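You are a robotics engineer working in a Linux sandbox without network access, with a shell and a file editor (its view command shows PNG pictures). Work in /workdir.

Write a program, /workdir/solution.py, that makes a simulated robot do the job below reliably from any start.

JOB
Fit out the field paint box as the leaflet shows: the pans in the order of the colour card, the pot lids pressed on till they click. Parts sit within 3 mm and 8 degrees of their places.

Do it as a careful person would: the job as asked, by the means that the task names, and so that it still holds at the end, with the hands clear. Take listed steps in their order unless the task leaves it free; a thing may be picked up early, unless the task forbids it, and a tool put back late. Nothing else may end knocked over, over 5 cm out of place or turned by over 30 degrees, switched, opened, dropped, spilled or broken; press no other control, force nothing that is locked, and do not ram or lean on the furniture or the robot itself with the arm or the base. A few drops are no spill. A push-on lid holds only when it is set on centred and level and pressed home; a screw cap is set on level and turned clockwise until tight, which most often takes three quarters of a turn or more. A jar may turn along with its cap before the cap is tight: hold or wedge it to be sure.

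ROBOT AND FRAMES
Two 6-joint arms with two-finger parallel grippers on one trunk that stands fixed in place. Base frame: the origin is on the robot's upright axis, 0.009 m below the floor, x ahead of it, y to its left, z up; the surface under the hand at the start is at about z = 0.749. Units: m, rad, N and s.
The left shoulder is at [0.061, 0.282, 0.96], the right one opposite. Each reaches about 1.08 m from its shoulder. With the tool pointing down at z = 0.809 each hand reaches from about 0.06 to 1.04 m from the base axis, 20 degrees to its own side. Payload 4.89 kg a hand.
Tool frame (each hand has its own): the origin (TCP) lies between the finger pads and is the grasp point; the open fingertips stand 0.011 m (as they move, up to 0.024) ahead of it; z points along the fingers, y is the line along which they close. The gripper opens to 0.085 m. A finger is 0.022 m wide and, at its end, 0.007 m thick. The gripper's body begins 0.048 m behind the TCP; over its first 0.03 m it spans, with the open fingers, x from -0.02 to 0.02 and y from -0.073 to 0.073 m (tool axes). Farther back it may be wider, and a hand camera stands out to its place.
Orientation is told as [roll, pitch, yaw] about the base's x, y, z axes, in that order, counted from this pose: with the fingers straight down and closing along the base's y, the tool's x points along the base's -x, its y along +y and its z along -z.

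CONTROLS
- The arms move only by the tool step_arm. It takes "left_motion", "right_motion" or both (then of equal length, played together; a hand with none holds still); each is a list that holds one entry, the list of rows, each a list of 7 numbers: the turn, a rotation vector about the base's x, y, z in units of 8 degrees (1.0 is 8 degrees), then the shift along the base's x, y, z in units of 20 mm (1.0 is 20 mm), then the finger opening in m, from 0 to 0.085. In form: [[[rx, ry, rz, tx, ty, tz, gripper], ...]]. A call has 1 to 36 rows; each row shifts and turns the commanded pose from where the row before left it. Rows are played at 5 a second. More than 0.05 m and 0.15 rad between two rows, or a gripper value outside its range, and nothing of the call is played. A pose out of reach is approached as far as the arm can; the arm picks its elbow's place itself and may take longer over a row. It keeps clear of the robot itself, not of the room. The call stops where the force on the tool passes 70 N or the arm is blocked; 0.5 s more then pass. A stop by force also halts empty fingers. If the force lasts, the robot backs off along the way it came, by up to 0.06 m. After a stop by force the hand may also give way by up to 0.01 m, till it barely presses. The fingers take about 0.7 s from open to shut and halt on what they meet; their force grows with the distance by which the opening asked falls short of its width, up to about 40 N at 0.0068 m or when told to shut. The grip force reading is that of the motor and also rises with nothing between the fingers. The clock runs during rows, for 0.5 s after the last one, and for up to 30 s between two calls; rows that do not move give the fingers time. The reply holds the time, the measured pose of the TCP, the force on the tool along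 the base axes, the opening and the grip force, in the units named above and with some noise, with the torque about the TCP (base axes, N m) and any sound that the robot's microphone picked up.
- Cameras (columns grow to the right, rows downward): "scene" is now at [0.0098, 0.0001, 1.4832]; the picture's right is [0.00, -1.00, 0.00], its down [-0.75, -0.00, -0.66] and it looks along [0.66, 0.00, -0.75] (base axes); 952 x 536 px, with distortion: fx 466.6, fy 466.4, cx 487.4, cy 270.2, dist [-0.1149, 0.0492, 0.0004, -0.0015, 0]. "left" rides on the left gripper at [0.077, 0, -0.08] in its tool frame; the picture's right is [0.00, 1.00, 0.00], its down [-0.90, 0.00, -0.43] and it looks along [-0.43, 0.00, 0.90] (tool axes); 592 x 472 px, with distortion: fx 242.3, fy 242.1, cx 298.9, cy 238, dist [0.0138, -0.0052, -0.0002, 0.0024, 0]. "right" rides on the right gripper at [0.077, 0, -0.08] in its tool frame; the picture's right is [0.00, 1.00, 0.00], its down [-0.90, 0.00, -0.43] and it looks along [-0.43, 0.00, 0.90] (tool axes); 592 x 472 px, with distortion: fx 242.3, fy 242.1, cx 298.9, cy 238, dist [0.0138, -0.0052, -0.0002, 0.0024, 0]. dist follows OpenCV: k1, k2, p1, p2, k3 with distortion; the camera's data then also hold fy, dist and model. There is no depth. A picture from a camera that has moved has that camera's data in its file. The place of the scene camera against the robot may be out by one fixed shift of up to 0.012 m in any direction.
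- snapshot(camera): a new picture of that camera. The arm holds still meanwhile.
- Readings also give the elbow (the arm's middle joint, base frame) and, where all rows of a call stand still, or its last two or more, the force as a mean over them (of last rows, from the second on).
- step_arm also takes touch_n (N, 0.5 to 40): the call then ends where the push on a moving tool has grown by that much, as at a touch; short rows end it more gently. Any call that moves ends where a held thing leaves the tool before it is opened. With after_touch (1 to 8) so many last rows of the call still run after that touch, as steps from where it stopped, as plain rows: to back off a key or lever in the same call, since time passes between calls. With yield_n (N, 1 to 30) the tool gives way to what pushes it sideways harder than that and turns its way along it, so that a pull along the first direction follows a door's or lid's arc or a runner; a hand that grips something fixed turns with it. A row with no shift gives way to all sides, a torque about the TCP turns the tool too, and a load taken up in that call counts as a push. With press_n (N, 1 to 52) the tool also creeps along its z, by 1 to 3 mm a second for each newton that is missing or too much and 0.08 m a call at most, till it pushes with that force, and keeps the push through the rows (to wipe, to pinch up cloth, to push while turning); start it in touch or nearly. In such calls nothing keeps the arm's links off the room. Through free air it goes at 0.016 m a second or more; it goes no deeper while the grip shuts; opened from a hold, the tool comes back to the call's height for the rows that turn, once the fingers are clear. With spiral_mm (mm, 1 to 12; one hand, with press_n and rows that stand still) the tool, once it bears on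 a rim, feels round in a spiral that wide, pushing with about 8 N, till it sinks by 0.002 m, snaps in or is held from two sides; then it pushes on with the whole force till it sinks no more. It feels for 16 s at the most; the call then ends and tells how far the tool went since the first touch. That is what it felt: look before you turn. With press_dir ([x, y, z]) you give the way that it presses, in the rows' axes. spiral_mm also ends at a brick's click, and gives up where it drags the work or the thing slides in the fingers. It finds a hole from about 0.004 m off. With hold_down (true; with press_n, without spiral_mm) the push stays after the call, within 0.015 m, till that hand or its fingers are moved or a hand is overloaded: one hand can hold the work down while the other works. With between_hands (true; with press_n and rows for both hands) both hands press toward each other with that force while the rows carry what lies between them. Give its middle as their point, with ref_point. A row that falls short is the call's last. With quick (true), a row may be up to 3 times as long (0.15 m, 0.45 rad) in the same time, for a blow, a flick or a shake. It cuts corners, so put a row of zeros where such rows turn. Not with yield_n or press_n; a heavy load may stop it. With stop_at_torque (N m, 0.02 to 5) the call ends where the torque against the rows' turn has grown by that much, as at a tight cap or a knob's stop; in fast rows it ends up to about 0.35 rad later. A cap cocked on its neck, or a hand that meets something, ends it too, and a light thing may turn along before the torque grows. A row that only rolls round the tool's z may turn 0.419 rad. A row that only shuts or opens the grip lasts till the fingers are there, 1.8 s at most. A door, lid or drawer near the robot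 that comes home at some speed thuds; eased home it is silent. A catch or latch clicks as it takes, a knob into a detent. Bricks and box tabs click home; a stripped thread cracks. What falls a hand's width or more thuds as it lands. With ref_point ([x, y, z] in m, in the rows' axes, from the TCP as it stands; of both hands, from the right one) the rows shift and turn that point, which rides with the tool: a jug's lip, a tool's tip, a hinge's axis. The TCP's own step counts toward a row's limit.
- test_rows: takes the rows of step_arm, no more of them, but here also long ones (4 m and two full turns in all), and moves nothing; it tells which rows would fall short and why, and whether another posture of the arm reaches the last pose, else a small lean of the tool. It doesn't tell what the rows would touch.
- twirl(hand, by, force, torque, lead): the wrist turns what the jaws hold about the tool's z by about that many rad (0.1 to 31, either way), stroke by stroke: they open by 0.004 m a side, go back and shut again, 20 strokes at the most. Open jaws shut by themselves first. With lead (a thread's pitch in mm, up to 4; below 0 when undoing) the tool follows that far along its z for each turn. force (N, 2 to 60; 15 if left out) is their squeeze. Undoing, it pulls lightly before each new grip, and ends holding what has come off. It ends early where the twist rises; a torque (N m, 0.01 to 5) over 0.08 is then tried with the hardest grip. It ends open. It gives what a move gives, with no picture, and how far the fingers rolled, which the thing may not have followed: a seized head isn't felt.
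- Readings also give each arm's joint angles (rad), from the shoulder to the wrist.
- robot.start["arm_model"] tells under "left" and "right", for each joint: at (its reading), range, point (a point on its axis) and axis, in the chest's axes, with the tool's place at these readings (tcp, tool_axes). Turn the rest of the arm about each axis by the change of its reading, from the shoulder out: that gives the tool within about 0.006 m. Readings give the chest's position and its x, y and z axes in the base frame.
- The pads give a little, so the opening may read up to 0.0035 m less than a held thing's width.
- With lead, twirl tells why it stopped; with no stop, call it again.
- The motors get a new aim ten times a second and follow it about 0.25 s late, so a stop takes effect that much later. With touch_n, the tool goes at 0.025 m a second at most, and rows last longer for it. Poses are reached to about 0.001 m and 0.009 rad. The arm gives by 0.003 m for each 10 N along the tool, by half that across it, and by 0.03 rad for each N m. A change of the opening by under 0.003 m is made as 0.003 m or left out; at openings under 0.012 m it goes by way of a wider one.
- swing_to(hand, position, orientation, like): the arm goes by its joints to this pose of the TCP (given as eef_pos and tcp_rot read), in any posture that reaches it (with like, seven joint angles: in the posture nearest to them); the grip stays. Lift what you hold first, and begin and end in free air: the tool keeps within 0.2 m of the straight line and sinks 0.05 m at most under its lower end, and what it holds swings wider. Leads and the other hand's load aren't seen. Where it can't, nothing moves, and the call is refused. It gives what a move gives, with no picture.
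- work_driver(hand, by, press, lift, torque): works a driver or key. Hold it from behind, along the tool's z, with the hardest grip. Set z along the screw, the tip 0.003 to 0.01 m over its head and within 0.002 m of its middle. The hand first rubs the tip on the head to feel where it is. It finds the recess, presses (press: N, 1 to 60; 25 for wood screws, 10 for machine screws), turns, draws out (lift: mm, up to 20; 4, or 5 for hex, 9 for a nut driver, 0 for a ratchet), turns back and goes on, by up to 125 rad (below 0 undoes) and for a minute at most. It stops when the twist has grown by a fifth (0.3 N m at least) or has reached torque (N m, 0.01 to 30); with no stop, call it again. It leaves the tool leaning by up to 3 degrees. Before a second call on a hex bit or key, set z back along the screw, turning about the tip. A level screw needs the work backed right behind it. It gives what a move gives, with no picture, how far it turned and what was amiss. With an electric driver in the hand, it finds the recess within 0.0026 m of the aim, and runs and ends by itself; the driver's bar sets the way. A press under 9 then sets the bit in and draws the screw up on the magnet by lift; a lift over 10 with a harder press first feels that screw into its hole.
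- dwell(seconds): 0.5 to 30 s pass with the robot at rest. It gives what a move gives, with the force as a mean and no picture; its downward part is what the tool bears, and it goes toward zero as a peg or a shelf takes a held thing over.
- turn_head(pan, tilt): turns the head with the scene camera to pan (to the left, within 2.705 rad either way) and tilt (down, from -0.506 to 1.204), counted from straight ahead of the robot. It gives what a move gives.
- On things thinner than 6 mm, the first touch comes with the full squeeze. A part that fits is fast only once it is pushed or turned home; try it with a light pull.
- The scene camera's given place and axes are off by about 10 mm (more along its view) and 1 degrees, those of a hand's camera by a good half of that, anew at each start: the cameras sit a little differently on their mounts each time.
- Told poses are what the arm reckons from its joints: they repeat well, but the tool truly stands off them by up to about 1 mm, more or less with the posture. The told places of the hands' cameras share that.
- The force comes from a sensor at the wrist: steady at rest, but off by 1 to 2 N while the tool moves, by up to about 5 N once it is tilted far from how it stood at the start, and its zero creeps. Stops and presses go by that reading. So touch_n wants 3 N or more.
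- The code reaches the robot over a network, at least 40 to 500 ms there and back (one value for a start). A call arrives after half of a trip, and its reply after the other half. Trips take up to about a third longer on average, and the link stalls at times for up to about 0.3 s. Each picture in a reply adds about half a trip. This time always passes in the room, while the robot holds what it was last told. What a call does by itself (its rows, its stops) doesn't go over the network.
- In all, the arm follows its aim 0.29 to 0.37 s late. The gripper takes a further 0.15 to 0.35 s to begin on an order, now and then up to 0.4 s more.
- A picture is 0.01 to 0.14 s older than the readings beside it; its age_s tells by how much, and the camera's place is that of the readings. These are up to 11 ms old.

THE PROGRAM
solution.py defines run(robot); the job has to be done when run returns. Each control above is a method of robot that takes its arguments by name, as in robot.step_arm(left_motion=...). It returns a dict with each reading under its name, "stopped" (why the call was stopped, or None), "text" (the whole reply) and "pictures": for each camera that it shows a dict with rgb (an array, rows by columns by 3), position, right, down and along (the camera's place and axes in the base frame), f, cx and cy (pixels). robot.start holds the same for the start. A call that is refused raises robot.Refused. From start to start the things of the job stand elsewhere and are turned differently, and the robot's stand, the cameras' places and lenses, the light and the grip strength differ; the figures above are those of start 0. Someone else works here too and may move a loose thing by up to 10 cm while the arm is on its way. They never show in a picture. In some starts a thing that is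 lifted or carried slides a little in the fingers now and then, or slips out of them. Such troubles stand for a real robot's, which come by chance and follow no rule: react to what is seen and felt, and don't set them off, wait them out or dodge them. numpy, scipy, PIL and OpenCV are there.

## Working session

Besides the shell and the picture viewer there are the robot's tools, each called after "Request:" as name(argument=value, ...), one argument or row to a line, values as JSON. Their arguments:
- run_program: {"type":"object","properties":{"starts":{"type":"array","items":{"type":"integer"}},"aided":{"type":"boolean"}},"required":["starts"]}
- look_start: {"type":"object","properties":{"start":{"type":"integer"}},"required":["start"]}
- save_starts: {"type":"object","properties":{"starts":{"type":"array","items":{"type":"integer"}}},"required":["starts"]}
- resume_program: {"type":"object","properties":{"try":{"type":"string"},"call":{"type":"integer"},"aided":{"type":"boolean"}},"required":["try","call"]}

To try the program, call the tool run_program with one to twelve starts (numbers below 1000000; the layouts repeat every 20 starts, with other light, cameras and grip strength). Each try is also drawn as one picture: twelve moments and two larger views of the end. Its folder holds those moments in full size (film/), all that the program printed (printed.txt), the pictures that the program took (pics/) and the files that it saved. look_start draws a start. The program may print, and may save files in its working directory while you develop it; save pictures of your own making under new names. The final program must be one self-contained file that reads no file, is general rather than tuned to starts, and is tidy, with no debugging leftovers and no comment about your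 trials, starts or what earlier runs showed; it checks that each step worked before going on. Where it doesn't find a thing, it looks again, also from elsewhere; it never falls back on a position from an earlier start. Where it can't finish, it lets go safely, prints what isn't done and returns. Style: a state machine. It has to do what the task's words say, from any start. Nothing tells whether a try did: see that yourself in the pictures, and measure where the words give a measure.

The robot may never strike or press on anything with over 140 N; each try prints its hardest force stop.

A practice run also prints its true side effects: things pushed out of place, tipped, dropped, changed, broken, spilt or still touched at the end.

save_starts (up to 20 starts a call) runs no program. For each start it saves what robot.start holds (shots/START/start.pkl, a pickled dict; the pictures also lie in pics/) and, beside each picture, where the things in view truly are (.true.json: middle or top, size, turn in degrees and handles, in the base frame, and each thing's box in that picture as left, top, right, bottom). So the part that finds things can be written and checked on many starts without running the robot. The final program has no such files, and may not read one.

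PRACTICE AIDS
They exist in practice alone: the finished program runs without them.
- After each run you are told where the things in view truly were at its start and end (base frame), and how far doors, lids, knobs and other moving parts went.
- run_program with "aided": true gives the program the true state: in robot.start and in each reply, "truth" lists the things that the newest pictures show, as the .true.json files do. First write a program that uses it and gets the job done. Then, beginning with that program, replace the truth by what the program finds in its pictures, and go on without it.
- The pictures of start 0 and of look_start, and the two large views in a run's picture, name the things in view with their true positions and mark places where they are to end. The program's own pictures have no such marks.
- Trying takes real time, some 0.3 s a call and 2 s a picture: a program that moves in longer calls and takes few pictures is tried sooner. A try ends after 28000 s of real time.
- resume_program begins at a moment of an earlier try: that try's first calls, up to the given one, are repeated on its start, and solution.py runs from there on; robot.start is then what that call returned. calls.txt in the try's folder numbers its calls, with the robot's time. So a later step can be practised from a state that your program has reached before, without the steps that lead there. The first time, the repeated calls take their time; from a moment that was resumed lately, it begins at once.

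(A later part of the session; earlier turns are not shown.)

```bash
cd /workdir && cat src/e_room.py src/f_arm.py
```

```text
# ---------------------------------------------------------------- what stands where

@dataclass(eq=False)
class Part:
    kind: Kind
    pose: np.ndarray
    share: float = 1.0                         # of its edges that the pictures bore out
    tints: list = field(default_factory=list)  # its colour in each picture, where white is 1

    @property
    def place(self):
        return self.pose[:3, 3]

    @property
    def body(self):
        return carry(self.pose, self.kind.corners)

    @property
    def block(self):
        return self.pose, self.kind.size / 2

    @property
    def stump(self):
        """The block into which no other part can reach."""
        return self.pose @ shift(z=-self.kind.hollow / 2), (self.kind.size - self.kind.hollow * Z) / 2

    @property
    def upright(self):
        return self.kind is BRUSH or tilt(self.pose) < 50 * DEG

    def is_at(self, goal):
        """Whether it sits at the goal, with a margin for what the pictures cannot tell."""
        off = abs(carry(inverse(goal), self.place))
        near = np.hypot(*off[:2]) < 2 * MM and off[2] < (3 if self.kind is LID else 2) * MM
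        return near and angle(self.kind.twin(self.pose, goal), goal) < 5.5 * DEG


def gaps(points, blocks):
    """How far each point is from the nearest block (pose, half size); negative inside one."""
    nearest = np.full(points.shape[:-1], np.inf)
    for pose, half in blocks:
        nearest = np.minimum(nearest, (abs((points - pose[:3, 3]) @ pose[:3, :3]) - half).max(-1))
    return nearest


def hides(other, part, eye):
    """Whether the other part stands between the part's upper edges and the eye."""
    points = carry(part.pose, part.kind.top_edges(part.pose)[:, POINT])
    sights = points + unit(eye - points) * np.arange(3, 70, 3)[:, None, None] * MM
    return gaps(sights, [other.block]).min() < 0


def slab(pose, low, high):
    """The block between two corners, given in mm in the pose's frame."""
    return pose @ shift(*np.add(low, high) / 2 * MM), np.subtract(high, low) / 2 * MM


class Bench:
    """The box on its mat, with the parts around it and in it."""

    def __init__(self, box):
        self.box, self.mat = box, box @ MAT_ON_BOX
        self.loose = []   # parts
        self.seated = []  # seats that have their parts

    def fitted(self, seat):
        return Part(seat.kind, self.box @ seat.pose)

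    def open_seats(self):
        """The seats that can take a part now, in the leaflet's order."""
        return [seat for seat in SEATS if seat not in self.seated and seat.carrier in (None, *self.seated)]

    def parts(self, *but):
        return ([part for part in self.loose if part not in but]
                + [self.fitted(seat) for seat in self.seated if seat not in but])

    def missing(self, kind):
        """How many parts of this kind are still to be found."""
        return (sum(seat.kind is kind and seat not in self.seated for seat in SEATS)
                - sum(part.kind is kind for part in self.loose))

    @property
    def ceiling(self):
        """A height at which a fingertip or a carried part passes over everything."""
        return max([self.mat[2, 3] + POT.size[2]] + [part.body[:, 2].max() for part in self.parts()]) + 12 * MM

    def fixtures(self):
        return [slab(self.mat, *ends) for ends in (TABLE, MAT)] + [slab(self.box, *ends) for ends in BOX_SLABS]

    def heights(self, points):
        """The height of the table, the mat, the box or what is seated in it, under each point."""
        top = np.zeros(len(points))
        for pose, half in self.fixtures() + [self.fitted(seat).block for seat in self.seated]:
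            over = inside(carry(inverse(pose), points), (0, 0), half[:2])
            top[over] = np.maximum(top[over], pose[2, 3] + half[2])
        return top

    def tints(self, views, points):
        """The colours at these points, with each view's exposure and cast taken out by way of the mat."""
        bare = carry(self.mat, grid(MAT[0], MAT[1], 15).reshape(-1, 3) * MM)
        bare = bare[gaps(bare, [slab(self.box, *BOX)]) > 15 * MM]
        colours = [(view.colour(points, len(points) / 2), view.colour(bare, 20)) for view in views]
        return [colour / mat * MAT_TINT for colour, mat in colours if colour is not None and mat is not None]

    def unhidden(self, views, part, *but):
        """The views without what other parts hide of this one."""
        others = self.parts(part, *but)
        return [view.behind([other.body for other in others if hides(other, part, view.eye)]) for view in views]


# ---------------------------------------------------------------- finding the parts

TILE = 30 * MM
SURE = 0.74  # a part is there if the pictures bear out this share of its edges


def best_views(views, place, count=3):
    """The nearest views that show a place and what is just around it."""
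    around = place + ring(36, 0) * MM
    showing = [view for view in views if view.shows(view.project(around)).mean() > 0.7]
    return sorted(showing, key=lambda view: np.linalg.norm(view.eye - place))[:count]


def busy(view, place):
    """Whether edges meet near a place, as they do on every part."""
    pixels = view.project(place + grid((-TILE, -TILE), (TILE, TILE), 2 * MM).reshape(-1, 3))
    column, row = pixels[view.shows(pixels)].round().astype(int).T
    counts = (view.nearness[:, row, column] > 50).sum(1)
    return max(np.minimum(counts, np.roll(counts, k)).max() for k in (4, 5, 6)) > 8


def footings(bench, place, thorough):
    """The heights that a part on this tile may stand on, each with the ways it may lean there."""
    around = grid((-24, -24), (25, 25), 4).reshape(-1, 3) * MM
    heights = bench.heights(place + around)
    levels, counts = np.unique(heights.round(3), return_counts=True)
    yield from ((level, [np.eye(4)]) for level in levels[counts > 20])
    if len(levels) > 1:
        axis = unit(np.cross(heights @ around, Z))
        bearings = np.arange(8) * 45 * DEG if thorough else [0]
        leans = [twist(np.r_[0, 0, 0, carry(turn(z=bearing), axis) * slope * DEG])
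                 for bearing in bearings for slope in (18, 35)]
        yield from ((level, leans) for level in levels[:-1 if thorough else 1])


def search_tile(kind, rest, ground, leans, views):
    """The pose that suits the views best for a part at this rest on the tile around ground, with its score."""
    edges = kind.top_edges(rest)
    edges = edges[np.linspace(0, len(edges) - 1, min(len(edges), 50)).astype(int)]
    yaws = np.arange(0, kind.period if rest[2, 2] ** 2 > 0.5 else np.pi, min(10 * DEG, 9 * MM / kind.size.max()))
    poses = np.array([lean @ spun for spun in [turn(z=yaw) @ rest for yaw in yaws] for lean in leans])
    poses[:, :3, 3] = ground + np.outer([kind.depth(pose) for pose in poses], Z)
    axes = poses[:, :3, :3].transpose(0, 2, 1)
    shifts = grid((-16, -16), (17, 17), 2).reshape(-1, 3) * MM
    scores = np.zeros((len(poses), len(shifts)))
    for view in views:
        rows, columns = view.clear.shape
        pixels, normals, _ = view.trace(edges[:, POINT] @ axes + poses[:, None, :3, 3], edges[:, TANGENT] @ axes)
        layer = (np.arctan2(normals[..., 1], normals[..., 0]) / np.pi * View.DIRECTIONS).round().astype(int)
        index = pixels.round().astype(int) @ [1, columns] + layer % View.DIRECTIONS * rows * columns
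        top = ground + kind.size[2] * Z
        slide = (view.project(top + shifts) - view.project(top)).round().astype(int) @ [1, columns]
        near = view.nearness.take(index[..., None] + slide, mode="clip")
        near[~view.shows(pixels)] = 50
        scores += near.sum(1, dtype=np.uint16) / (100 * len(views) * len(edges))
    i, j = np.unravel_index(scores.argmax(), scores.shape)
    return scores[i, j], shift(*shifts[j]) @ poses[i]


def doubt(pose, millimetres, degrees):
    """Doubts along and about the outer axes, as slack along and about the pose's own."""
    return np.sqrt(np.square(np.array([millimetres, degrees]) * [[MM], [DEG]]) @ np.square(pose[:3, :3])).ravel()


def refit(kind, guess, views, rise=1.0, lean=2.0, reach=4.0):
    """The part as the views show it near a guess, whose height (mm) and tilt (degrees) are in doubt by so much."""
    if not views:
        return Part(kind, guess, 0.0)
    edges = kind.upper_edges(guess)
    pose = fit(edges, guess, views, doubt(guess, (4, 4, rise), (lean, lean, 10)), (reach, reach, 2.5, 1.5, 1.5))
    poses = [fit(edges, pose, [view], (0.7 * MM,) * 3 + (0.2 * DEG,) * 3, (2.5,)) for view in views]
    shares, lengths = np.array([agreement(edges, seen, [view]) for seen, view in zip(poses, views)]).T
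    return Part(kind, kind.twin(pose, guess), shares @ lengths / max(lengths.sum(), 1))


def in_fingers(kind, tool, hold, view):
    """A held part as the view shows it. It may have slid or turned between the pads since its pose was hold."""
    edges, views = kind.edges.copy(), [view.unmasked()]
    edges[:, POINT] *= 1 - 2 * kind.squash / kind.size * hold[1, :3] ** 2

    def fitted(guess, millimetres, degrees, reaches):
        pose = fit(edges, tool @ guess, views, doubt(hold, millimetres, degrees), reaches)
        return Part(kind, kind.twin(pose, tool @ hold), agreement(edges, pose, views)[0])

    best = fitted(hold, (0.3, 0.3, 0.03), (0.1, 0.1, 0.5), (1.5, 1.5))
    least = best.share + 0.08
    for turned, out, aside in itertools.product((0, -15, 15), (0, 4), (0, -4, 4, -8, 8)):
        if best.share > 0.9:
            break
        guess = frame(turn(y=turned * DEG)[:3, :3] @ hold[:3, :3], hold[:3, 3] + np.array([aside, 0, out]) * MM)
        slid = fitted(guess, (2, 0.5, 1), (0.5, 3, 1), (5, 4, 2.5, 1.5, 1.5))
        if slid.share > least:
            best, least = slid, slid.share + 0.03
    return best


def unlikeness(tints, samples):
    """How far a colour is from a sample, measured by what grain, shadow and sheen can do to it."""
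    tint, sample = np.median(tints, axis=0), np.median(samples, axis=0)
    miss, mean = tint - sample, (tint + sample) / 2
    spread = 0.035 ** 2 * np.eye(3) + 0.17 ** 2 * np.outer(mean, mean) + 0.07 ** 2
    return float(np.sqrt(miss @ np.linalg.solve(spread, miss)))


def guesses(bench, views, places, thorough):
    """Where missing parts may lie on the tiles at these places: each as its kind and a rough pose."""
    kinds = [kind for kind in KINDS if bench.missing(kind)]
    for place in places + 10 * MM * Z:
        near = best_views(views, place)
        if near and all(busy(view, place) for view in near[:2]):
            grounds = [(np.r_[place[:2], height], leans) for height, leans in footings(bench, place, thorough)]
            for kind in kinds:
                found = [search_tile(kind, rest, ground, leans, near)
                         for rest in (kind.rests if thorough or kind is PAN else kind.rests[:1])
                         for ground, leans in grounds if len(leans) == 1 or thorough or kind not in (RAIL, BRUSH)]
                found.sort(key=lambda guess: -guess[0])
                yield from ((kind, pose) for score, pose in found[:6] if score > 0.52)
    for part in map(bench.fitted, bench.open_seats()):
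        if part.kind in kinds and inside(places, part.place, TILE).any():
            yield part.kind, part.pose


def find_parts(bench, views, places, thorough):
    """The parts on the tiles at these places that the bench does not know of yet."""
    views = [view.behind([part.body for part in bench.loose]) for view in views]
    candidates = []
    for kind, pose in guesses(bench, views, places, thorough):
        near = best_views(views, pose[:3, 3], 4)
        flat = angle(pose, squared(pose, Z)) < DEG and kind not in (RAIL, BRUSH)
        part = refit(kind, pose, near) if flat else refit(kind, pose, near, rise=3, lean=8)
        if part.share > SURE:
            part.pose = kind.settled(part.pose)
            if part.upright or kind is not PAN:
                part.tints = bench.tints(near, carry(part.pose, kind.skin))
            if kind is PAN or part.tints and unlikeness(part.tints, [kind.tint]) < 4:
                candidates.append(part)
    candidates.sort(key=lambda part: -part.share - 0.1 * (part.kind is RAIL))
    parts = []
    for part in candidates:
        others, outline = parts + bench.parts(), part.kind.edges[:, POINT]
        below, core = carry(part.pose, outline) - 4 * MM * Z, carry(part.pose, outline * 0.6)
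        borne = gaps(below, [other.block for other in others] + bench.fixtures()).min() < 0
        apart = gaps(core, [other.stump for other in others] + bench.fixtures()).min() > 0
        if borne and apart and sum(other.kind is part.kind for other in parts) < bench.missing(part.kind):
            parts.append(part)
    return parts


# ---------------------------------------------------------------- arms

DOWN = frame(np.diag([-1.0, 1.0, -1.0]))
NARROW = 0.013
WIDE = 0.085


class Setback(Exception):
    """A step did not work out."""


def pointing(yaw, pitch=0.0):
    """The tool pointing down. A positive pitch lifts the camera's side of the hand."""
    return turn(y=pitch, z=yaw) @ DOWN


def fingertip(opening):
    """How far the fingertips stand ahead of the TCP."""
    return float(np.interp(opening, [0, 0.019, 0.030, 0.045, 0.060, 0.085],
                           [0.0242, 0.0242, 0.0237, 0.0221, 0.0194, 0.011]))


def hand_bodies(opening):
    """The hand as blocks of eight corners in the tool frame, the two pads first."""
    tip, gap = fingertip(opening) / MM, opening / 2 / MM

    def wedge(front, back):
        return np.vstack([corners((-x, y0), (x, y1)) @ np.eye(2, 3) + z * Z for x, y0, y1, z in (front, back)])

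    finger = [wedge((11, gap, gap + 7, tip), (11, gap, gap + 8, tip - 38)),
              wedge((7, gap + 7, gap + 11, tip - 3), (8, gap + 7, gap + 17, tip - 38)),
              wedge((13, gap + 3, gap + 19, tip - 38), (20, gap - 2, gap + 31, tip - 54)),
              wedge((20, gap - 2, gap + 31, tip - 54), (20, 5, gap * 0.3 + 61, -62))]
    bodies = [body * [1, side, 1] for body in finger for side in (1, -1)]
    bodies += [wedge((20, -30, 30, -48), (38, -40, 40, -78))]
    return [body * MM for body in bodies]


WRIST_BODIES = [corners(low, high) * MM for low, high in [
    ((65, -15, -110), (100, 15, -73)), ((-65, -20, -135), (38, 20, -80)), ((-45, -45, -300), (45, 45, -110))]]


def forearm_end(tool, side):
    """Where the forearm joins the wrist. It runs on the outer side of the hand."""
    wrist = carry(tool, -0.242 * Z)
    span = wrist[:2] - (0.06, 0.42 * side)
    ahead = spoke(np.arctan2(span[1], span[0]) + side * np.arcsin(min(1, 0.134 / np.linalg.norm(span))))
    left = np.cross(Z, ahead)
    return wrist + 0.1 * unit(np.cross(left, tool[:3, 2])) + 0.127 * side * left


class Link:
    """The line to the robot, with its latest readings."""

    def __init__(self, robot):
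        self.robot, self.reading = robot, robot.start
        self.clicked = False

    def call(self, control, **arguments):
        try:
            reply = getattr(self.robot, control)(**arguments)
        except self.robot.Refused as refusal:
            raise Setback(f"{control} was refused: {refusal}") from refusal
        if "t" in reply:
            self.reading = {**self.reading, **reply}
        self.clicked |= any(sound in str(reply.get("heard")) for sound in ("click", "snap"))
        return reply

    def picture(self, camera):
        return self.call("snapshot", camera=camera)["pictures"][camera]


class Arm:
    """One arm with its gripper and camera."""

    def __init__(self, link, name):
        self.link, self.name = link, name
        self.side = 1 if name == "left" else -1
        self.aim = self.pose
        self.opening = min(self.width, WIDE)
        self.told_mount = inverse(self.pose) @ View(link.reading["pictures"][name]).told
        self.correction, self.calibrated = np.eye(4), False

    def read(self, what):
        return self.link.reading[f"{self.name}_{what}"]

    @property
    def pose(self):
        return shift(*self.read("eef_pos")) @ turn(*self.read("tcp_rot")) @ DOWN

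    @property
    def width(self):
        return self.read("gripper_width")

    @property
    def grips(self):
        """Whether something keeps the fingers from closing as far as they were told."""
        return self.width > self.opening + 1.2 * MM

    def look(self):
        view = View(self.link.picture(self.name), self.correction)
        return view.behind(carry(self.pose, hand_bodies(self.width)), margin=3)

    def viewpoint(self, point, yaw, pitch, range_):
        """The tool pose from which the point shows at this range, clear of the fingers."""
        camera = pointing(yaw, pitch) @ self.told_mount @ self.correction @ turn(x=12 * DEG)
        return shift(*(point - carry(camera, range_ * Z))) @ pointing(yaw, pitch)

    def rows(self, path, pace, spin):
        """Rows along straight lines through the poses. The wrist turns through the front, never the back."""
        rows, last = [], self.aim
        for goal in path:
            start = last
            yaw, swing = heading(start), heading(goal) - heading(start)
            lean = turn(z=-yaw) @ frame(start[:3, :3])
            bend = untwist(inverse(lean) @ turn(z=-heading(goal)) @ frame(goal[:3, :3]))
            count = int(max(distance(start, goal) / pace, (abs(swing) + np.linalg.norm(bend)) / spin)) + 1
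            for share in np.arange(1, count + 1) / count:
                pose = turn(z=yaw + share * swing) @ lean @ twist(share * bend)
                pose[:3, 3] = start[:3, 3] + share * (goal[:3, 3] - start[:3, 3])
                rotation = Rotation.from_matrix(pose[:3, :3] @ last[:3, :3].T).as_rotvec()
                rows.append(np.r_[rotation / (8 * DEG), (pose[:3, 3] - last[:3, 3]) / 0.02, self.opening].tolist())
                last = pose
        return rows

    def still(self, count):
        return [[0.0] * 6 + [self.opening]] * count

    def reaches(self, *path):
        try:
            reply = self.link.call("test_rows", **{f"{self.name}_motion": [self.rows(path, 1.0, 0.8)]})
        except Setback:
            return False
        return "fall short" not in reply["text"]

    def play(self, rows, **options):
        for first in range(0, len(rows), 36):
            reply = self.link.call("step_arm", **{f"{self.name}_motion": [rows[first:first + 36]]}, **options)
            if reply["stopped"]:
                break
        return reply

    def move(self, *path, pace=0.045, touch=None):
        """Goes through the poses. With touch (N) it halts at a contact, and tells whether it did."""
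        reply = self.play(self.rows(path, pace, 0.14) + self.still(2), **({"touch_n": touch} if touch else {}))
        if reply["stopped"] or distance(path[-1], self.pose) > 1.5 * MM or angle(path[-1], self.pose) > DEG:
            self.aim = self.pose
        else:
            # The arm settles a little off its aim, and the aim drifts: split the difference.
            self.aim = path[-1] @ twist(untwist(inverse(path[-1]) @ self.pose) / 2)
        if reply["stopped"] and (not touch or "left the tool" in reply["stopped"]):
            raise Setback(f"the {self.name} arm {reply['stopped']}")
        return bool(reply["stopped"])

    def grip(self, opening):
        self.opening = float(np.clip(opening, 0, WIDE))
        self.play(self.still(3))

    def press(self, force, **options):
        """Pushes along the fingers. The aim then lies ahead of the tool by as much as the arm gives."""
        self.play(self.still(8), press_n=force, **options)
        self.aim = self.pose @ shift(z=0.3 * MM * force)
```

```bash
cd /workdir && cat src/g_plan.py
```

```text
# ---------------------------------------------------------------- choosing a grasp

@dataclass(eq=False)
class Grasp:
    """A way to take a part."""
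    tool: np.ndarray  # in the part's frame
    width: float
    opening: float
    cost: float
    square: bool      # whether the part can go into its seat like this


@cache
def hand_points(opening):
    shares = np.einsum("ia,jb,kc->ijkabc", *[np.linspace([1, 0], [0, 1], n) for n in (8, 5, 3)])
    return np.vstack([shares.reshape(-1, 8) @ body for body in hand_bodies(opening) + WRIST_BODIES])


def awkwardness(tool):
    """What speaks against this orientation of the hand; infinite if the camera or the wrist comes too low."""
    lean = np.arccos(-tool[2, 2].clip(-1, 1))
    if lean > 61 * DEG or tool[2, 0] < np.sin(-37 * DEG) or abs(heading(tool)) > 150 * DEG:
        return np.inf
    return (lean / (40 * DEG)) ** 2 + (heading(tool) / (110 * DEG)) ** 4


def crowding(bench, part, tool, opening):
    """What speaks against the hand standing here; large if it would touch something."""
    points = carry(tool, hand_points(round(opening, 4)))
    others = [other.block for other in bench.parts(part) if distance(other.pose, tool) < 0.2]
    leaflet = slab(bench.mat @ shift(0.205) @ turn(y=22 * DEG), (0, -400, -20), (300, 400, 300))  # wherever it stands

    def lack(blocks, wanted):
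        return max(0.0, wanted - gaps(points, blocks).min() / MM)

    return (4 * lack(bench.fixtures(), 1.9) ** 2 + 0.7 * lack(others, 3) ** 2
            + 15 * np.log1p((lack([leaflet], 10) / 27) ** 2))


def grasps(bench, part):
    """The ways to take a part where it lies, the best first."""
    kind, found = part.kind, []
    for spin, slant in itertools.product(range(0, 360, 15 if kind is LID else 90), range(-180, 180, 5)):
        axes = turn(slant * DEG, 0, spin * DEG) @ pointing(90 * DEG)
        proper = spin % round(kind.period / DEG) == 0
        width, cost = kind.size[0 if proper else 1], awkwardness(part.pose @ axes)
        if width > WIDE or np.isinf(cost) or slant % 90 not in (0, 20, 35, 45, 55, 70):
            continue
        bite = kind.bite + (2 * MM if slant % 90 else 0)
        top = kind.depth(inverse(axes)) if kind not in (RAIL, BRUSH) else kind.size[2] / 2 + abs(axes[2, 0]) * 11 * MM
        options = []
        for shallower, margin in itertools.product((0, 1.5, 3), (9, 5)):
            tool = axes @ shift(z=bite - shallower * MM - top - fingertip(width))
            opening = width + margin * MM
            extra = 0.25 * shallower ** 2 + 0.15 * (9 - margin) + crowding(bench, part, part.pose @ tool, opening)
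            options.append(Grasp(tool, width, opening, cost + extra, proper and slant == 0))
        found.append(min(options, key=lambda grasp: grasp.cost))
    return sorted(found, key=lambda grasp: grasp.cost)


def free_spots(bench, part, side):
    """Bare places on one side of the mat where a hand works at ease, the best first."""
    radius = np.linalg.norm(part.kind.size) / 2
    spots = carry(bench.mat, grid(np.add(MAT[0], radius / MM + 5), np.subtract(MAT[1], radius / MM + 5), 10) * MM)
    spots = spots.reshape(-1, 3)
    room = gaps(spots, [other.block for other in bench.parts(part)] + [slab(bench.box, *BOX)]) - radius
    cost = np.linalg.norm(spots[:, :2] - (0.58, 0.25 * side), axis=1) + 8 * np.maximum(0, 30 * MM - room)
    chosen = []
    for i in np.argsort(cost):
        if room[i] > 0 and len(chosen) < 3 and all(np.linalg.norm(spots[i] - spot) > 0.06 for spot in chosen):
            chosen.append(spots[i])
    return chosen


def landings(bench, part, grasp, side):
    """Poses in which a part, so held, can be put on the mat, with their costs. Upright is best."""
    found = []
    for spot, rest in itertools.product(free_spots(bench, part, side), part.kind.rests):
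        held = rest @ grasp.tool
        for yaw in (90, -90, 45, -45, 0) if abs(held[2, 1]) < 0.1 else ():
            pose = shift(*spot + part.kind.depth(rest) * Z) @ turn(z=yaw * DEG - heading(held)) @ rest
            tool = pose @ grasp.tool
            if np.isfinite(cost := awkwardness(tool)):
                cost += 8 * tilt(rest) / (90 * DEG) + (1 if tilt(rest) > 0 and abs(yaw) < 90 else 0)
                cost += 5 * np.linalg.norm(carry(tool, -0.15 * Z)[:2] - (0.58, 0.2 * side))
                found.append((cost + crowding(bench, part, tool, grasp.width + 6 * MM), pose))
    return sorted(found, key=lambda landing: landing[0])


def drawn_back(bench, tool):
    """The tool, moved back along the fingers till it passes over everything."""
    lowest = carry(tool, hand_points(NARROW))[:, 2].min()
    return tool @ shift(z=-max(45 * MM, (bench.ceiling - lowest) / -tool[2, 2]))


def raised(bench, tool, points):
    """The tool, raised till these points, which go with it, pass over everything."""
    lowest = min(points[:, 2].min(), carry(tool, hand_points(NARROW))[:, 2].min())
    return shift(z=max(0.0, bench.ceiling - lowest)) @ tool
```

```bash
cd /workdir && cat src/h_job.py
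```

```text
# ---------------------------------------------------------------- the job

class State(Enum):
    FIND_BOX = auto()
    SURVEY = auto()
    SEARCH = auto()
    CHOOSE = auto()
    PLAN = auto()
    PICK = auto()
    SET_ASIDE = auto()
    INSERT = auto()
    PRESS_LID = auto()
    CHECK = auto()
    RECOVER = auto()
    INSPECT = auto()
    FINISH = auto()
    DONE = auto()


class Job:
    """The state machine. Each state has a method of its name, which returns the next state."""
    TRIES = 8      # at one seat
    DETOURS = 16   # with parts that are tipped over or in the way
    SURVEYS = 5    # for what is missing
    SETBACKS = 40  # in all

    def __init__(self, robot):
        self.link = Link(robot)
        self.arms = [Arm(self.link, "left"), Arm(self.link, "right")]
        self.bench = self.first_sight = self.mat_on_box = None
        self.seat = self.part = self.grasp = self.landing = self.lost_at = None
        self.hold = None  # the pose of the part in the tool's frame, while it is held
        self.box_lost = False
        self.card = [[] for _ in PATCHES]
        self.tries = Counter()
        self.pressed, self.given_up = set(), set()

    def run(self):
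        state = State.FIND_BOX
        while state is not State.DONE:
            try:
                state = getattr(self, state.name.lower())()
            except Setback as setback:
                print(f"{state.name}: {setback}")
                self.tries["setback"] += 1
                hopeless = state is State.FIND_BOX or self.tries["setback"] > self.SETBACKS
                state = State.DONE if state is State.FINISH else State.FINISH if hopeless else State.RECOVER
        undone = [seat.name for seat in SEATS if not self.bench or seat not in self.bench.seated]
        print("Not done: " + ", ".join(undone) if undone else "The paint box is fitted out.")

    # ---- moving about

    def park(self, arm):
        arm.opening = NARROW
        middle, height = self.bench.mat[1:3, 3] + (0, 0.255) if self.bench else (0.0, arm.pose[2, 3])
        arm.move(shift(0.5, middle + 0.38 * arm.side, height) @ DOWN)

    def use(self, arm):
        if arm is not self.arm:
            self.park(self.arm)
        self.arm = arm

    def arms_for(self, place):
        """Both arms, the one on the side of this place first."""
        return self.arms if carry(inverse(self.bench.mat), place)[1] > 0 else self.arms[::-1]

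    def can_go(self, *path):
        """Whether the arm in use reaches these poses, with its forearm staying over the table."""
        ends = carry(inverse(self.bench.mat), [forearm_end(tool, self.arm.side) for tool in path])
        return abs(ends[:, 1]).max() < ELBOW_ROOM and self.arm.reaches(*path)

    def rise(self):
        tool = self.arm.aim
        load = tool[None, :3, 3] if self.hold is None else carry(tool @ self.hold, self.part.kind.corners)
        self.arm.move(raised(self.bench, tool, load), pace=0.02)

    def draw_back(self):
        self.arm.move(drawn_back(self.bench, self.arm.aim), pace=0.02)

    # ---- seeing

    def look_at(self, place, yaw=0, pitch=10, range_=0.22):
        """A list of one view of the place, or of none if the hand cannot get there."""
        for more in (0, -10, 15, 30, -25):
            tool = self.arm.viewpoint(place, heading(self.bench.mat) + yaw * DEG, (pitch + more) * DEG, range_)
            if crowding(self.bench, None, tool, NARROW) < 2 and self.can_go(tool):
                self.arm.opening = NARROW
                self.arm.move(tool)
                return [self.arm.look()]
        return []

    def look_around(self, place, range_=0.19):
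        """Views of a place from all around; from nearer the mat's middle, where the hand cannot get above it."""
        views = []
        for x, y in ((-1, -1), (1, -1), (1, 1), (-1, 1)):
            for inward in (0, 0.06, 0.12):
                aim = place + np.array([x, y, 0]) * 0.05 + unit(self.bench.mat[:3, 3] - place) * inward
                if seen := self.look_at(aim, -25 * y, range_=range_):
                    views += seen
                    break
        return views

    def find_box(self):
        """Finds the box roughly, with the head's camera."""
        for arm in self.arms:
            self.park(arm)
            arm.calibrated = False
        pan, nod = self.link.robot.start["head pan, tilt"]
        for left, down in ((0, 0), (0, 0.2), (0.35, 0), (-0.35, 0), (0, -0.25)):
            if left or down:
                self.link.call("turn_head", pan=pan + left, tilt=min(nod + down, 1.2))
            box = spot_box(View(self.link.picture("scene")), shift(0.55, 0, 0.755), 0.3, [0],
                           np.arange(-44, 45, 2) * DEG, self.bench.seated if self.bench else [])
            if box is not None:
                box = squared(box, Z)
                if self.bench is None:
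                    self.bench, self.first_sight = Bench(box), box
                self.bench.box, self.box_lost = box, False
                self.mat_on_box = inverse(box) @ self.first_sight @ MAT_ON_BOX
                self.mat_on_box[2, 3] = MAT_ON_BOX[2, 3]
                return State.SURVEY
        raise Setback("the box is not to be seen")

    def calibration_views(self):
        """Looks at the box from several sides, to learn where it is and how this hand's camera sits."""
        bench, views, boxes = self.bench, [], []
        for yaw, pitch, range_, x in ((0, 0, 0.27, 70), (50, -12, 0.18, 100), (90, 20, 0.19, 70),
                                      (-90, 20, 0.19, 70), (-50, -12, 0.18, 100)):
            for view in self.look_at(carry(bench.box, x * MM * X), yaw, pitch, range_):
                span, heights = (0.03, np.arange(-1, 2) * 0.005) if views else (0.12, np.arange(-4, 5) * 0.01)
                box = spot_box(view, bench.box, span, heights, np.arange(-4, 5, 2) * DEG, bench.seated)
                if box is not None:
                    bench.box = bench.box if views else squared(box, Z)
                    views.append(view)
                    boxes.append(box)
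        self.calibrate(views, boxes)
        return views

    def calibrate(self, views, boxes):
        if len(views) < 3 or (result := calibrate(views, boxes)) is None:
            self.box_lost = True
            raise Setback(f"the {self.arm.name} hand's camera does not see the box where it was")
        self.arm.correction, self.bench.box = result
        self.bench.mat = self.bench.box @ self.mat_on_box
        note("calibrated", self.bench.box[:3, 3] * 1000, heading(self.bench.box) / DEG)

    def recalibrate(self, views):
        """Refines the calibration by all views that show the box, and reads the colour card in them."""
        bench = self.bench
        boxes = [fit(BOX_EDGES, bench.box, [view], doubt(bench.box, [2] * 3, [0.3] * 3)) for view in views]
        good = [agreement(BOX_EDGES, box, [view])[0] > 0.6 for view, box in zip(views, boxes)]
        self.calibrate(*(list(itertools.compress(items, good)) for items in (views, boxes)))
        for view in views:
            view.pose = view.told @ self.arm.correction
        for tints, patch in zip(self.card, PATCHES):
            tints += bench.tints(itertools.compress(views, good), carry(bench.box, (patch + ring(16, 0)) * MM))
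        self.arm.calibrated = True

    def sight_box(self, views):
        """The pose of the box as these views show it, which evens out what the arm's reckoning is off by."""
        bench = self.bench
        views = [view.behind([part.body for part in bench.parts()]) for view in views]
        box = fit(BOX_EDGES, bench.box, views, doubt(bench.box, (1, 1, 0.3), (0.05, 0.05, 0.3)))
        share, length = agreement(BOX_EDGES, box, views)
        note("box", share, length, (box - bench.box)[:3, 3] * 1000)
        if share < 0.55 and length > 300:
            self.box_lost = True
            raise Setback("the box is not where it was")
        return squared(box, Z)

    def take_stock(self, views, places, thorough):
        """Forgets the loose parts that are no longer where they were, and finds those that are missing."""
        bench = self.bench
        for part in list(bench.loose):
            near = best_views(bench.unhidden(views, part), part.place)
            if len(near) > 1 and refit(part.kind, part.pose, near).share < SURE - 0.15:
                note("forgot", part.kind.name, carry(inverse(bench.box), part.place) * 1000)
                bench.loose.remove(part)
        found = find_parts(bench, views, places, thorough)
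        for part in found: note("found", part.kind.name, part.share, carry(inverse(bench.box), part.place) * 1000, tilt(part.pose) / DEG)
        bench.loose += found

    def survey(self):
        """Each hand looks over its half of the table; from other sides each time, and then into the box too."""
        bench, again = self.bench, self.tries["survey"]
        self.tries["survey"] += 1
        for arm in self.arms:
            self.use(arm)
            views = [] if arm.calibrated else self.calibration_views()
            for i, y in enumerate((30, 160, 290, 420) if again else (170, 365)):
                for x in (-170, -30, 110)[::-1 if i % 2 else 1]:
                    views += self.look_at(carry(bench.mat, np.array([x, y * arm.side, 0]) * MM),
                                          (0, 35, -35, 70, -70)[again % 5])
            if not arm.calibrated:
                self.recalibrate(views)
            self.sight_box(views)
            tiles = grid((-0.245, -0.015), (0.27, 0.56) if again else (0.2, 0.47), TILE).reshape(-1, 3)
            places = carry(bench.mat, tiles * [1, arm.side, 1])
            outside = gaps(places + 5 * MM * Z, [slab(bench.box, *BOX)]) > 0
            self.take_stock(views, places if again else places[outside], thorough=again > 1)
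        return State.CHOOSE

    def search(self):
        """Looks around the place where a part was lost."""
        self.use(self.arms_for(self.lost_at)[0])
        middle = np.r_[self.lost_at[:2], self.bench.mat[2, 3]]
        views = self.look_around(middle, range_=0.21)
        self.sight_box(views)
        tiles = grid((-0.15, -0.15), (0.151, 0.151), TILE).reshape(-1, 3)
        for thorough in (False, True):
            self.take_stock(views, middle + tiles[np.linalg.norm(tiles, axis=1) < 0.14], thorough)
        return State.CHOOSE

    def find_paint(self, pan):
        """Settles which way a pan on its side faces, by a look at each of the two faces in question."""
        self.use(self.arms_for(pan.place)[0])
        other_way = pan.pose @ (turn(y=np.pi) if abs(pan.pose[2, 1]) > 0.7 else turn(x=np.pi))
        views = [view for far in (0.08, -0.08) for view in self.look_at(carry(pan.pose, far * Z), range_=0.17)]
        views = self.bench.unhidden(views, pan)
        poses = [PAN.settled(refit(PAN, pose, views, lean=4).pose) for pose in (pan.pose, other_way)]
        paint = PAN.edges[PAN.edges[:, CONTRAST] > 0]
        note("paint", [agreement(paint, pose, views) for pose in poses], [tilt(pose) / DEG for pose in poses])
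        pan.pose = max(poses, key=lambda pose: np.prod(np.subtract(agreement(paint, pose, views), (0.5, 0))))

    def seen_in(self, seat, views, box, **doubts):
        """The seat's part if the views show it sitting right in the box at this pose, else None."""
        due = Part(seat.kind, box @ seat.pose)
        views = self.bench.unhidden(views, due, self.part, seat, seat.carrier)
        seen = refit(seat.kind, due.pose, views, reach=2.5, **doubts)
        seen.tints = self.bench.tints(views, carry(seen.pose, seat.kind.skin))
        note("sits", seat.name, len(views), seen.share, untwist(inverse(due.pose) @ seen.pose) * np.repeat([1000, 1 / DEG], 3))
        return seen if seen.share > 0.6 and seen.is_at(due.pose) else None

    # ---- deciding

    def colour_seats(self, pans, seats):
        """Which of these pans belongs in which of these seats, by the colour card."""
        pans = [pan for pan in pans if pan.tints]
        costs = [unlikeness(pan.tints, self.card[seat.patch]) ** 2 for seat in seats for pan in pans]
        return {seats[i]: pans[j] for i, j in zip(*linear_sum_assignment(np.reshape(costs, (len(seats), len(pans)))))}

    def part_for(self, seat):
        parts = [part for part in self.bench.loose if part.kind is seat.kind]
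        if seat.kind is PAN:
            return self.colour_seats(parts, [other for other in PANS if other not in self.bench.seated]).get(seat)
        return min(parts, key=lambda part: distance(part.pose, self.bench.fitted(seat).pose), default=None)

    def choose(self):
        """Takes up the leaflet's next step. What is tipped over or in the way is first set upright on the mat."""
        bench = self.bench
        self.part = None
        seat = next((seat for seat in bench.open_seats() if seat not in self.given_up), None)
        if seat is None:
            return State.INSPECT
        if not any(map(bench.missing, KINDS)):
            self.tries["survey"] = 1
        if bench.missing(seat.kind) and self.tries["survey"] < self.SURVEYS:
            return State.SURVEY
        due, part = bench.fitted(seat), self.part_for(seat)
        for other in bench.loose:
            in_the_way = gaps(carry(other.pose, other.kind.edges[:, POINT]), [due.block]).min() < 2 * MM
            if other is not part and in_the_way or other.kind is seat.kind and not other.upright:
                if self.tries["detour"] < self.DETOURS:
                    self.tries["detour"] += 1
                    self.seat, self.part = None, other
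                    return State.PLAN
        self.tries[seat] += 1
        if part is None or self.tries[seat] > self.TRIES:
            self.given_up.add(seat)
            return State.CHOOSE
        self.seat, self.part = seat, part
        return State.PLAN if not part.is_at(due.pose) else State.PRESS_LID if seat.kind is LID else State.CHECK

    def plan(self):
        """Picks the hand and the grasp. A part that cannot go straight to its seat goes by way of the mat."""
        bench, part = self.bench, self.part
        if part.kind is PAN and abs(part.pose[2, 2]) < 0.5:
            self.find_paint(part)
        options = []
        for grasp, (rank, arm) in itertools.product(grasps(bench, part)[:24], enumerate(self.arms_for(part.place))):
            cost = grasp.cost + rank * (1 + 30 * abs(carry(inverse(bench.mat), part.place)[1]))
            if grasp.square and self.seat:
                options.append((cost, arm, grasp, None))
            for more, landing in landings(bench, part, grasp, arm.side)[:6]:
                options.append((cost + 4 + more, arm, grasp, landing))
        out_of_reach = set()
        for cost, arm, grasp, landing in sorted(options, key=lambda option: option[0]):
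            if (arm, grasp) in out_of_reach or cost > 70:
                continue
            self.use(arm)
            tool = part.pose @ grasp.tool
            path = [drawn_back(bench, tool), tool]
            if not self.can_go(*path):
                out_of_reach.add((arm, grasp))
            elif landing is None or self.can_go(*path, shift(z=0.05) @ landing @ grasp.tool, landing @ grasp.tool):
                self.grasp, self.landing = grasp, landing
                note("plan", self.seat and self.seat.name, arm.name, cost, "yaw", heading(tool) / DEG, "lean", 180 - tilt(tool) / DEG, "aside" if landing is not None else "", len(out_of_reach))
                return State.PICK
        raise Setback(f"no hand can take the {part.kind.name}")

    # ---- handling

    def pick(self):
        bench, arm, part, grasp = self.bench, self.arm, self.part, self.grasp
        arm.opening = grasp.opening
        arm.move(drawn_back(bench, part.pose @ grasp.tool))
        views = bench.unhidden([arm.look()], part)
        seen = refit(part.kind, part.pose, views, rise=0.3, lean=0.5)
        note("pre", seen.share, (seen.place - part.place) * 1000, angle(seen.pose, part.pose) / DEG)
        if seen.share < 0.6 or distance(seen.pose, part.pose) > 5 * MM:
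            raise Setback(f"the {part.kind.name} is not where it was")
        part.pose = part.kind.settled(seen.pose) if part.kind is not BRUSH else seen.pose
        if part.kind is PAN and self.landing is None:
            part.tints += bench.tints(views, carry(part.pose, PAN.skin))
            if self.part_for(self.seat) is not part:
                return State.CHOOSE
        tool = part.pose @ grasp.tool
        if arm.move(tool @ shift(z=-25 * MM), tool, pace=5 * MM, touch=6):
            note("touched", distance(arm.pose, tool) * 1000)
            if distance(arm.pose, tool) > 2.5 * MM:
                raise Setback(f"the fingers met something on their way to the {part.kind.name}")
            arm.move(arm.pose @ shift(z=-1.5 * MM))
        arm.grip(grasp.width - 4 * MM)
        note("gripped", (arm.width - grasp.width) * 1000, arm.read("gripper_force"), arm.read("contact_force"), (arm.pose - tool)[:3, 3] * 1000)
        if abs(arm.width - grasp.width) > 2.8 * MM:
            arm.grip(grasp.opening)
            raise Setback(f"the fingers did not close on the {part.kind.name}")
        self.hold = inverse(arm.pose) @ part.pose
        self.hold[1, 3] = 0.0
        self.link.clicked = False
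        self.rise()
        return State.INSERT if self.landing is None else State.SET_ASIDE

    def bring_over(self, pose):
        """Carries the part to above a pose, and sees how it now sits in the fingers. Returns that view."""
        arm, part = self.arm, self.part
        arm.move(raised(self.bench, pose @ inverse(self.hold), carry(pose, part.kind.corners)), pace=0.025)
        if not arm.grips:
            raise Setback(f"the {part.kind.name} is no longer in the fingers")
        view = arm.look()
        seen = in_fingers(part.kind, arm.pose, self.hold, view)
        note("in hand", seen.share, untwist(inverse(arm.pose) @ seen.pose @ inverse(frame(self.hold[:3, :3]))) * np.repeat([1000, 1 / DEG], 3) - np.r_[self.hold[:3, 3] * 1000, 0, 0, 0])
        if seen.share > 0.55:
            self.hold = inverse(arm.pose) @ seen.pose
        part.pose, part.share = arm.pose @ self.hold, seen.share
        return view

    def above(self, pose):
        """How far the held part is above a pose."""
        return (self.arm.pose @ self.hold - pose)[2, 3]

    def lower(self, pose, beyond):
        """Lowers the held part to the pose and on by beyond, till it bears."""
        tool = pose @ inverse(self.hold)
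        if not self.arm.move(shift(z=20 * MM) @ tool, shift(z=10 * MM) @ tool, pace=5 * MM, touch=6):
            self.arm.move(shift(z=-beyond) @ tool, pace=1 * MM, touch=5)
        note("lowered", (self.arm.pose @ self.hold - pose)[:3, 3] * 1000, self.arm.read("contact_force"), bool(self.link.reading["stopped"]))

    def let_go(self):
        self.part.pose, self.hold = self.arm.pose @ self.hold, None
        self.arm.grip(self.grasp.width + 4 * MM)

    def put_down(self):
        """Lowers what the hand holds till it bears, right where it is, and lets go."""
        if self.arm.grips:
            drop = self.above(self.bench.mat) + 10 * MM
            self.arm.move(shift(z=-drop) @ self.arm.aim, pace=2 * MM, touch=4)
        self.let_go()

    def set_aside(self):
        bench, part = self.bench, self.part
        self.bring_over(self.landing)
        self.lower(self.landing, 5 * MM)
        self.let_go()
        self.draw_back()
        views = bench.unhidden(self.look_around(part.place), part)
        seen = refit(part.kind, self.landing, views)
        note("aside", seen.share, (seen.place - self.landing[:3, 3]) * 1000)
        if seen.share < SURE:
            raise Setback(f"the {part.kind.name} did not stay as it was put down")
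        part.pose = part.kind.settled(seen.pose)
        if part.upright:
            part.tints += bench.tints(views, carry(part.pose, part.kind.skin))
        return State.FIND_BOX if self.box_lost else State.CHOOSE

    def insert(self):
        arm, seat, kind = self.arm, self.seat, self.part.kind
        goal = self.bench.fitted(seat).pose
        for yaw in (90, -90):
            self.hold = kind.twin(self.hold, inverse(pointing(yaw * DEG)))
            if self.can_go(shift(z=0.04) @ goal @ inverse(self.hold), goal @ inverse(self.hold)):
                break
        leeway = (3.5 if kind is LID else 1.5) * MM  # a lid stands proud till it is pressed
        for easing in ({"yield_n": 2}, {"yield_n": 2}, {"spiral_mm": 3}):
            view = self.bring_over(goal)
            if self.part.share < 0.5:
                raise Setback(f"the {kind.name} sits askew in the fingers")
            goal = self.sight_box([view]) @ seat.pose
            self.lower(goal, 3 * MM)
            if leeway < self.above(goal) < leeway + 6 * MM:
                arm.press(10, **easing)
                note("nudge", easing, (arm.pose @ self.hold - goal)[:3, 3] * 1000, arm.read("contact_force"))
            if self.above(goal) < leeway:
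                self.let_go()
                self.draw_back()
                return State.PRESS_LID if kind is LID else State.CHECK
            self.rise()
        raise Setback(f"the {seat.name} does not go in")

    def press_lid(self):
        """Presses on the lid's middle with shut fingers, harder and harder till it clicks."""
        arm, bench = self.arm, self.bench
        top = carry(bench.fitted(self.seat).pose, LID.size[2] / 2 * Z)
        tool = shift(*top + fingertip(0) * Z) @ pointing(heading(arm.pose))
        arm.opening = 0.0
        arm.move(drawn_back(bench, tool))
        if not (self.link.clicked or self.seat in self.pressed):
            tool = self.sight_box([arm.look()]) @ inverse(bench.box) @ tool
            if arm.move(shift(z=10 * MM) @ tool, pace=5 * MM, touch=5):
                raise Setback("something lies on the lid")
            arm.move(shift(z=-2 * MM) @ tool, pace=1 * MM, touch=4)
            note("lid touch", (arm.pose - tool)[:3, 3] * 1000, arm.read("contact_force"))
            if (arm.pose - tool)[2, 3] > 4.5 * MM:
                raise Setback("the lid does not lie flat on its pot")
            for force in (20, 32, 43, 52):
                if not self.link.clicked:
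                    arm.press(force)
                    note("press", force, (arm.pose - tool)[:3, 3] * 1000, arm.read("contact_force"), self.link.clicked)
        if self.link.clicked:
            self.pressed.add(self.seat)
            self.link.clicked = False
        arm.move(drawn_back(bench, tool), pace=0.02)
        if self.seat not in self.pressed:
            raise Setback("the lid did not click")
        return State.CHECK

    def check(self):
        """Sees that the part sits right: by one look from where the hand is, and in doubt from all around."""
        bench, seat = self.bench, self.seat
        views = [self.arm.look()]
        if not self.seen_in(seat, views, self.sight_box(views)):
            views = self.look_around(bench.fitted(seat).place, range_=0.17)
            if not self.seen_in(seat, views, self.sight_box(views), rise=2, lean=5):
                raise Setback(f"the {seat.name} does not sit right")
        bench.loose.remove(self.part)
        bench.seated.append(seat)
        return State.CHOOSE

    def recover(self):
        """Puts down what is held, gets clear, and looks anew for what was lost."""
        bench, arm, part = self.bench, self.arm, self.part
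        if self.hold is not None and arm.grips and self.landing is None:
            self.rise()
            self.grasp.tool = inverse(self.hold)
            for _, landing in landings(bench, part, self.grasp, arm.side):
                if self.can_go(shift(z=0.05) @ landing @ self.grasp.tool, landing @ self.grasp.tool):
                    self.landing = landing
                    return State.SET_ASIDE
        if self.hold is not None:
            self.put_down()
        self.rise()
        if part in bench.loose:
            bench.loose.remove(part)
            self.lost_at, self.part = part.place, None
            return State.FIND_BOX if self.box_lost else State.SEARCH
        return State.FIND_BOX if self.box_lost else State.CHOOSE

    def inspect(self):
        """Looks over the filled box. What does not sit right or has the wrong colour is done again."""
        bench = self.bench
        views = self.look_around(bench.box[:3, 3])
        box = self.sight_box(views)
        carriers = [seat.carrier for seat in bench.seated]  # they sit right if what they carry does
        parts = {seat: self.seen_in(seat, views, box, rise=2, lean=5) for seat in bench.seated if seat not in carriers}
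        pans = {seat: part for seat, part in parts.items() if part and part.kind is PAN and part.tints}
        due = self.colour_seats(pans.values(), list(pans))
        amiss = [seat for seat, part in parts.items() if part is None or due.get(seat, part) is not part]
        for seat in amiss:
            print(f"INSPECT: the {seat.name} is not as it should be")
            bench.seated.remove(seat)
        self.tries["inspection"] += 1
        if amiss and self.tries["inspection"] < 4:
            self.lost_at = bench.fitted(amiss[0]).place
            return State.SEARCH
        return State.FINISH

    def finish(self):
        if self.hold is not None:
            self.put_down()
        if self.bench:
            self.rise()
        for arm in self.arms:
            self.park(arm)
        return State.DONE


def run(robot):
    Job(robot).run()
```

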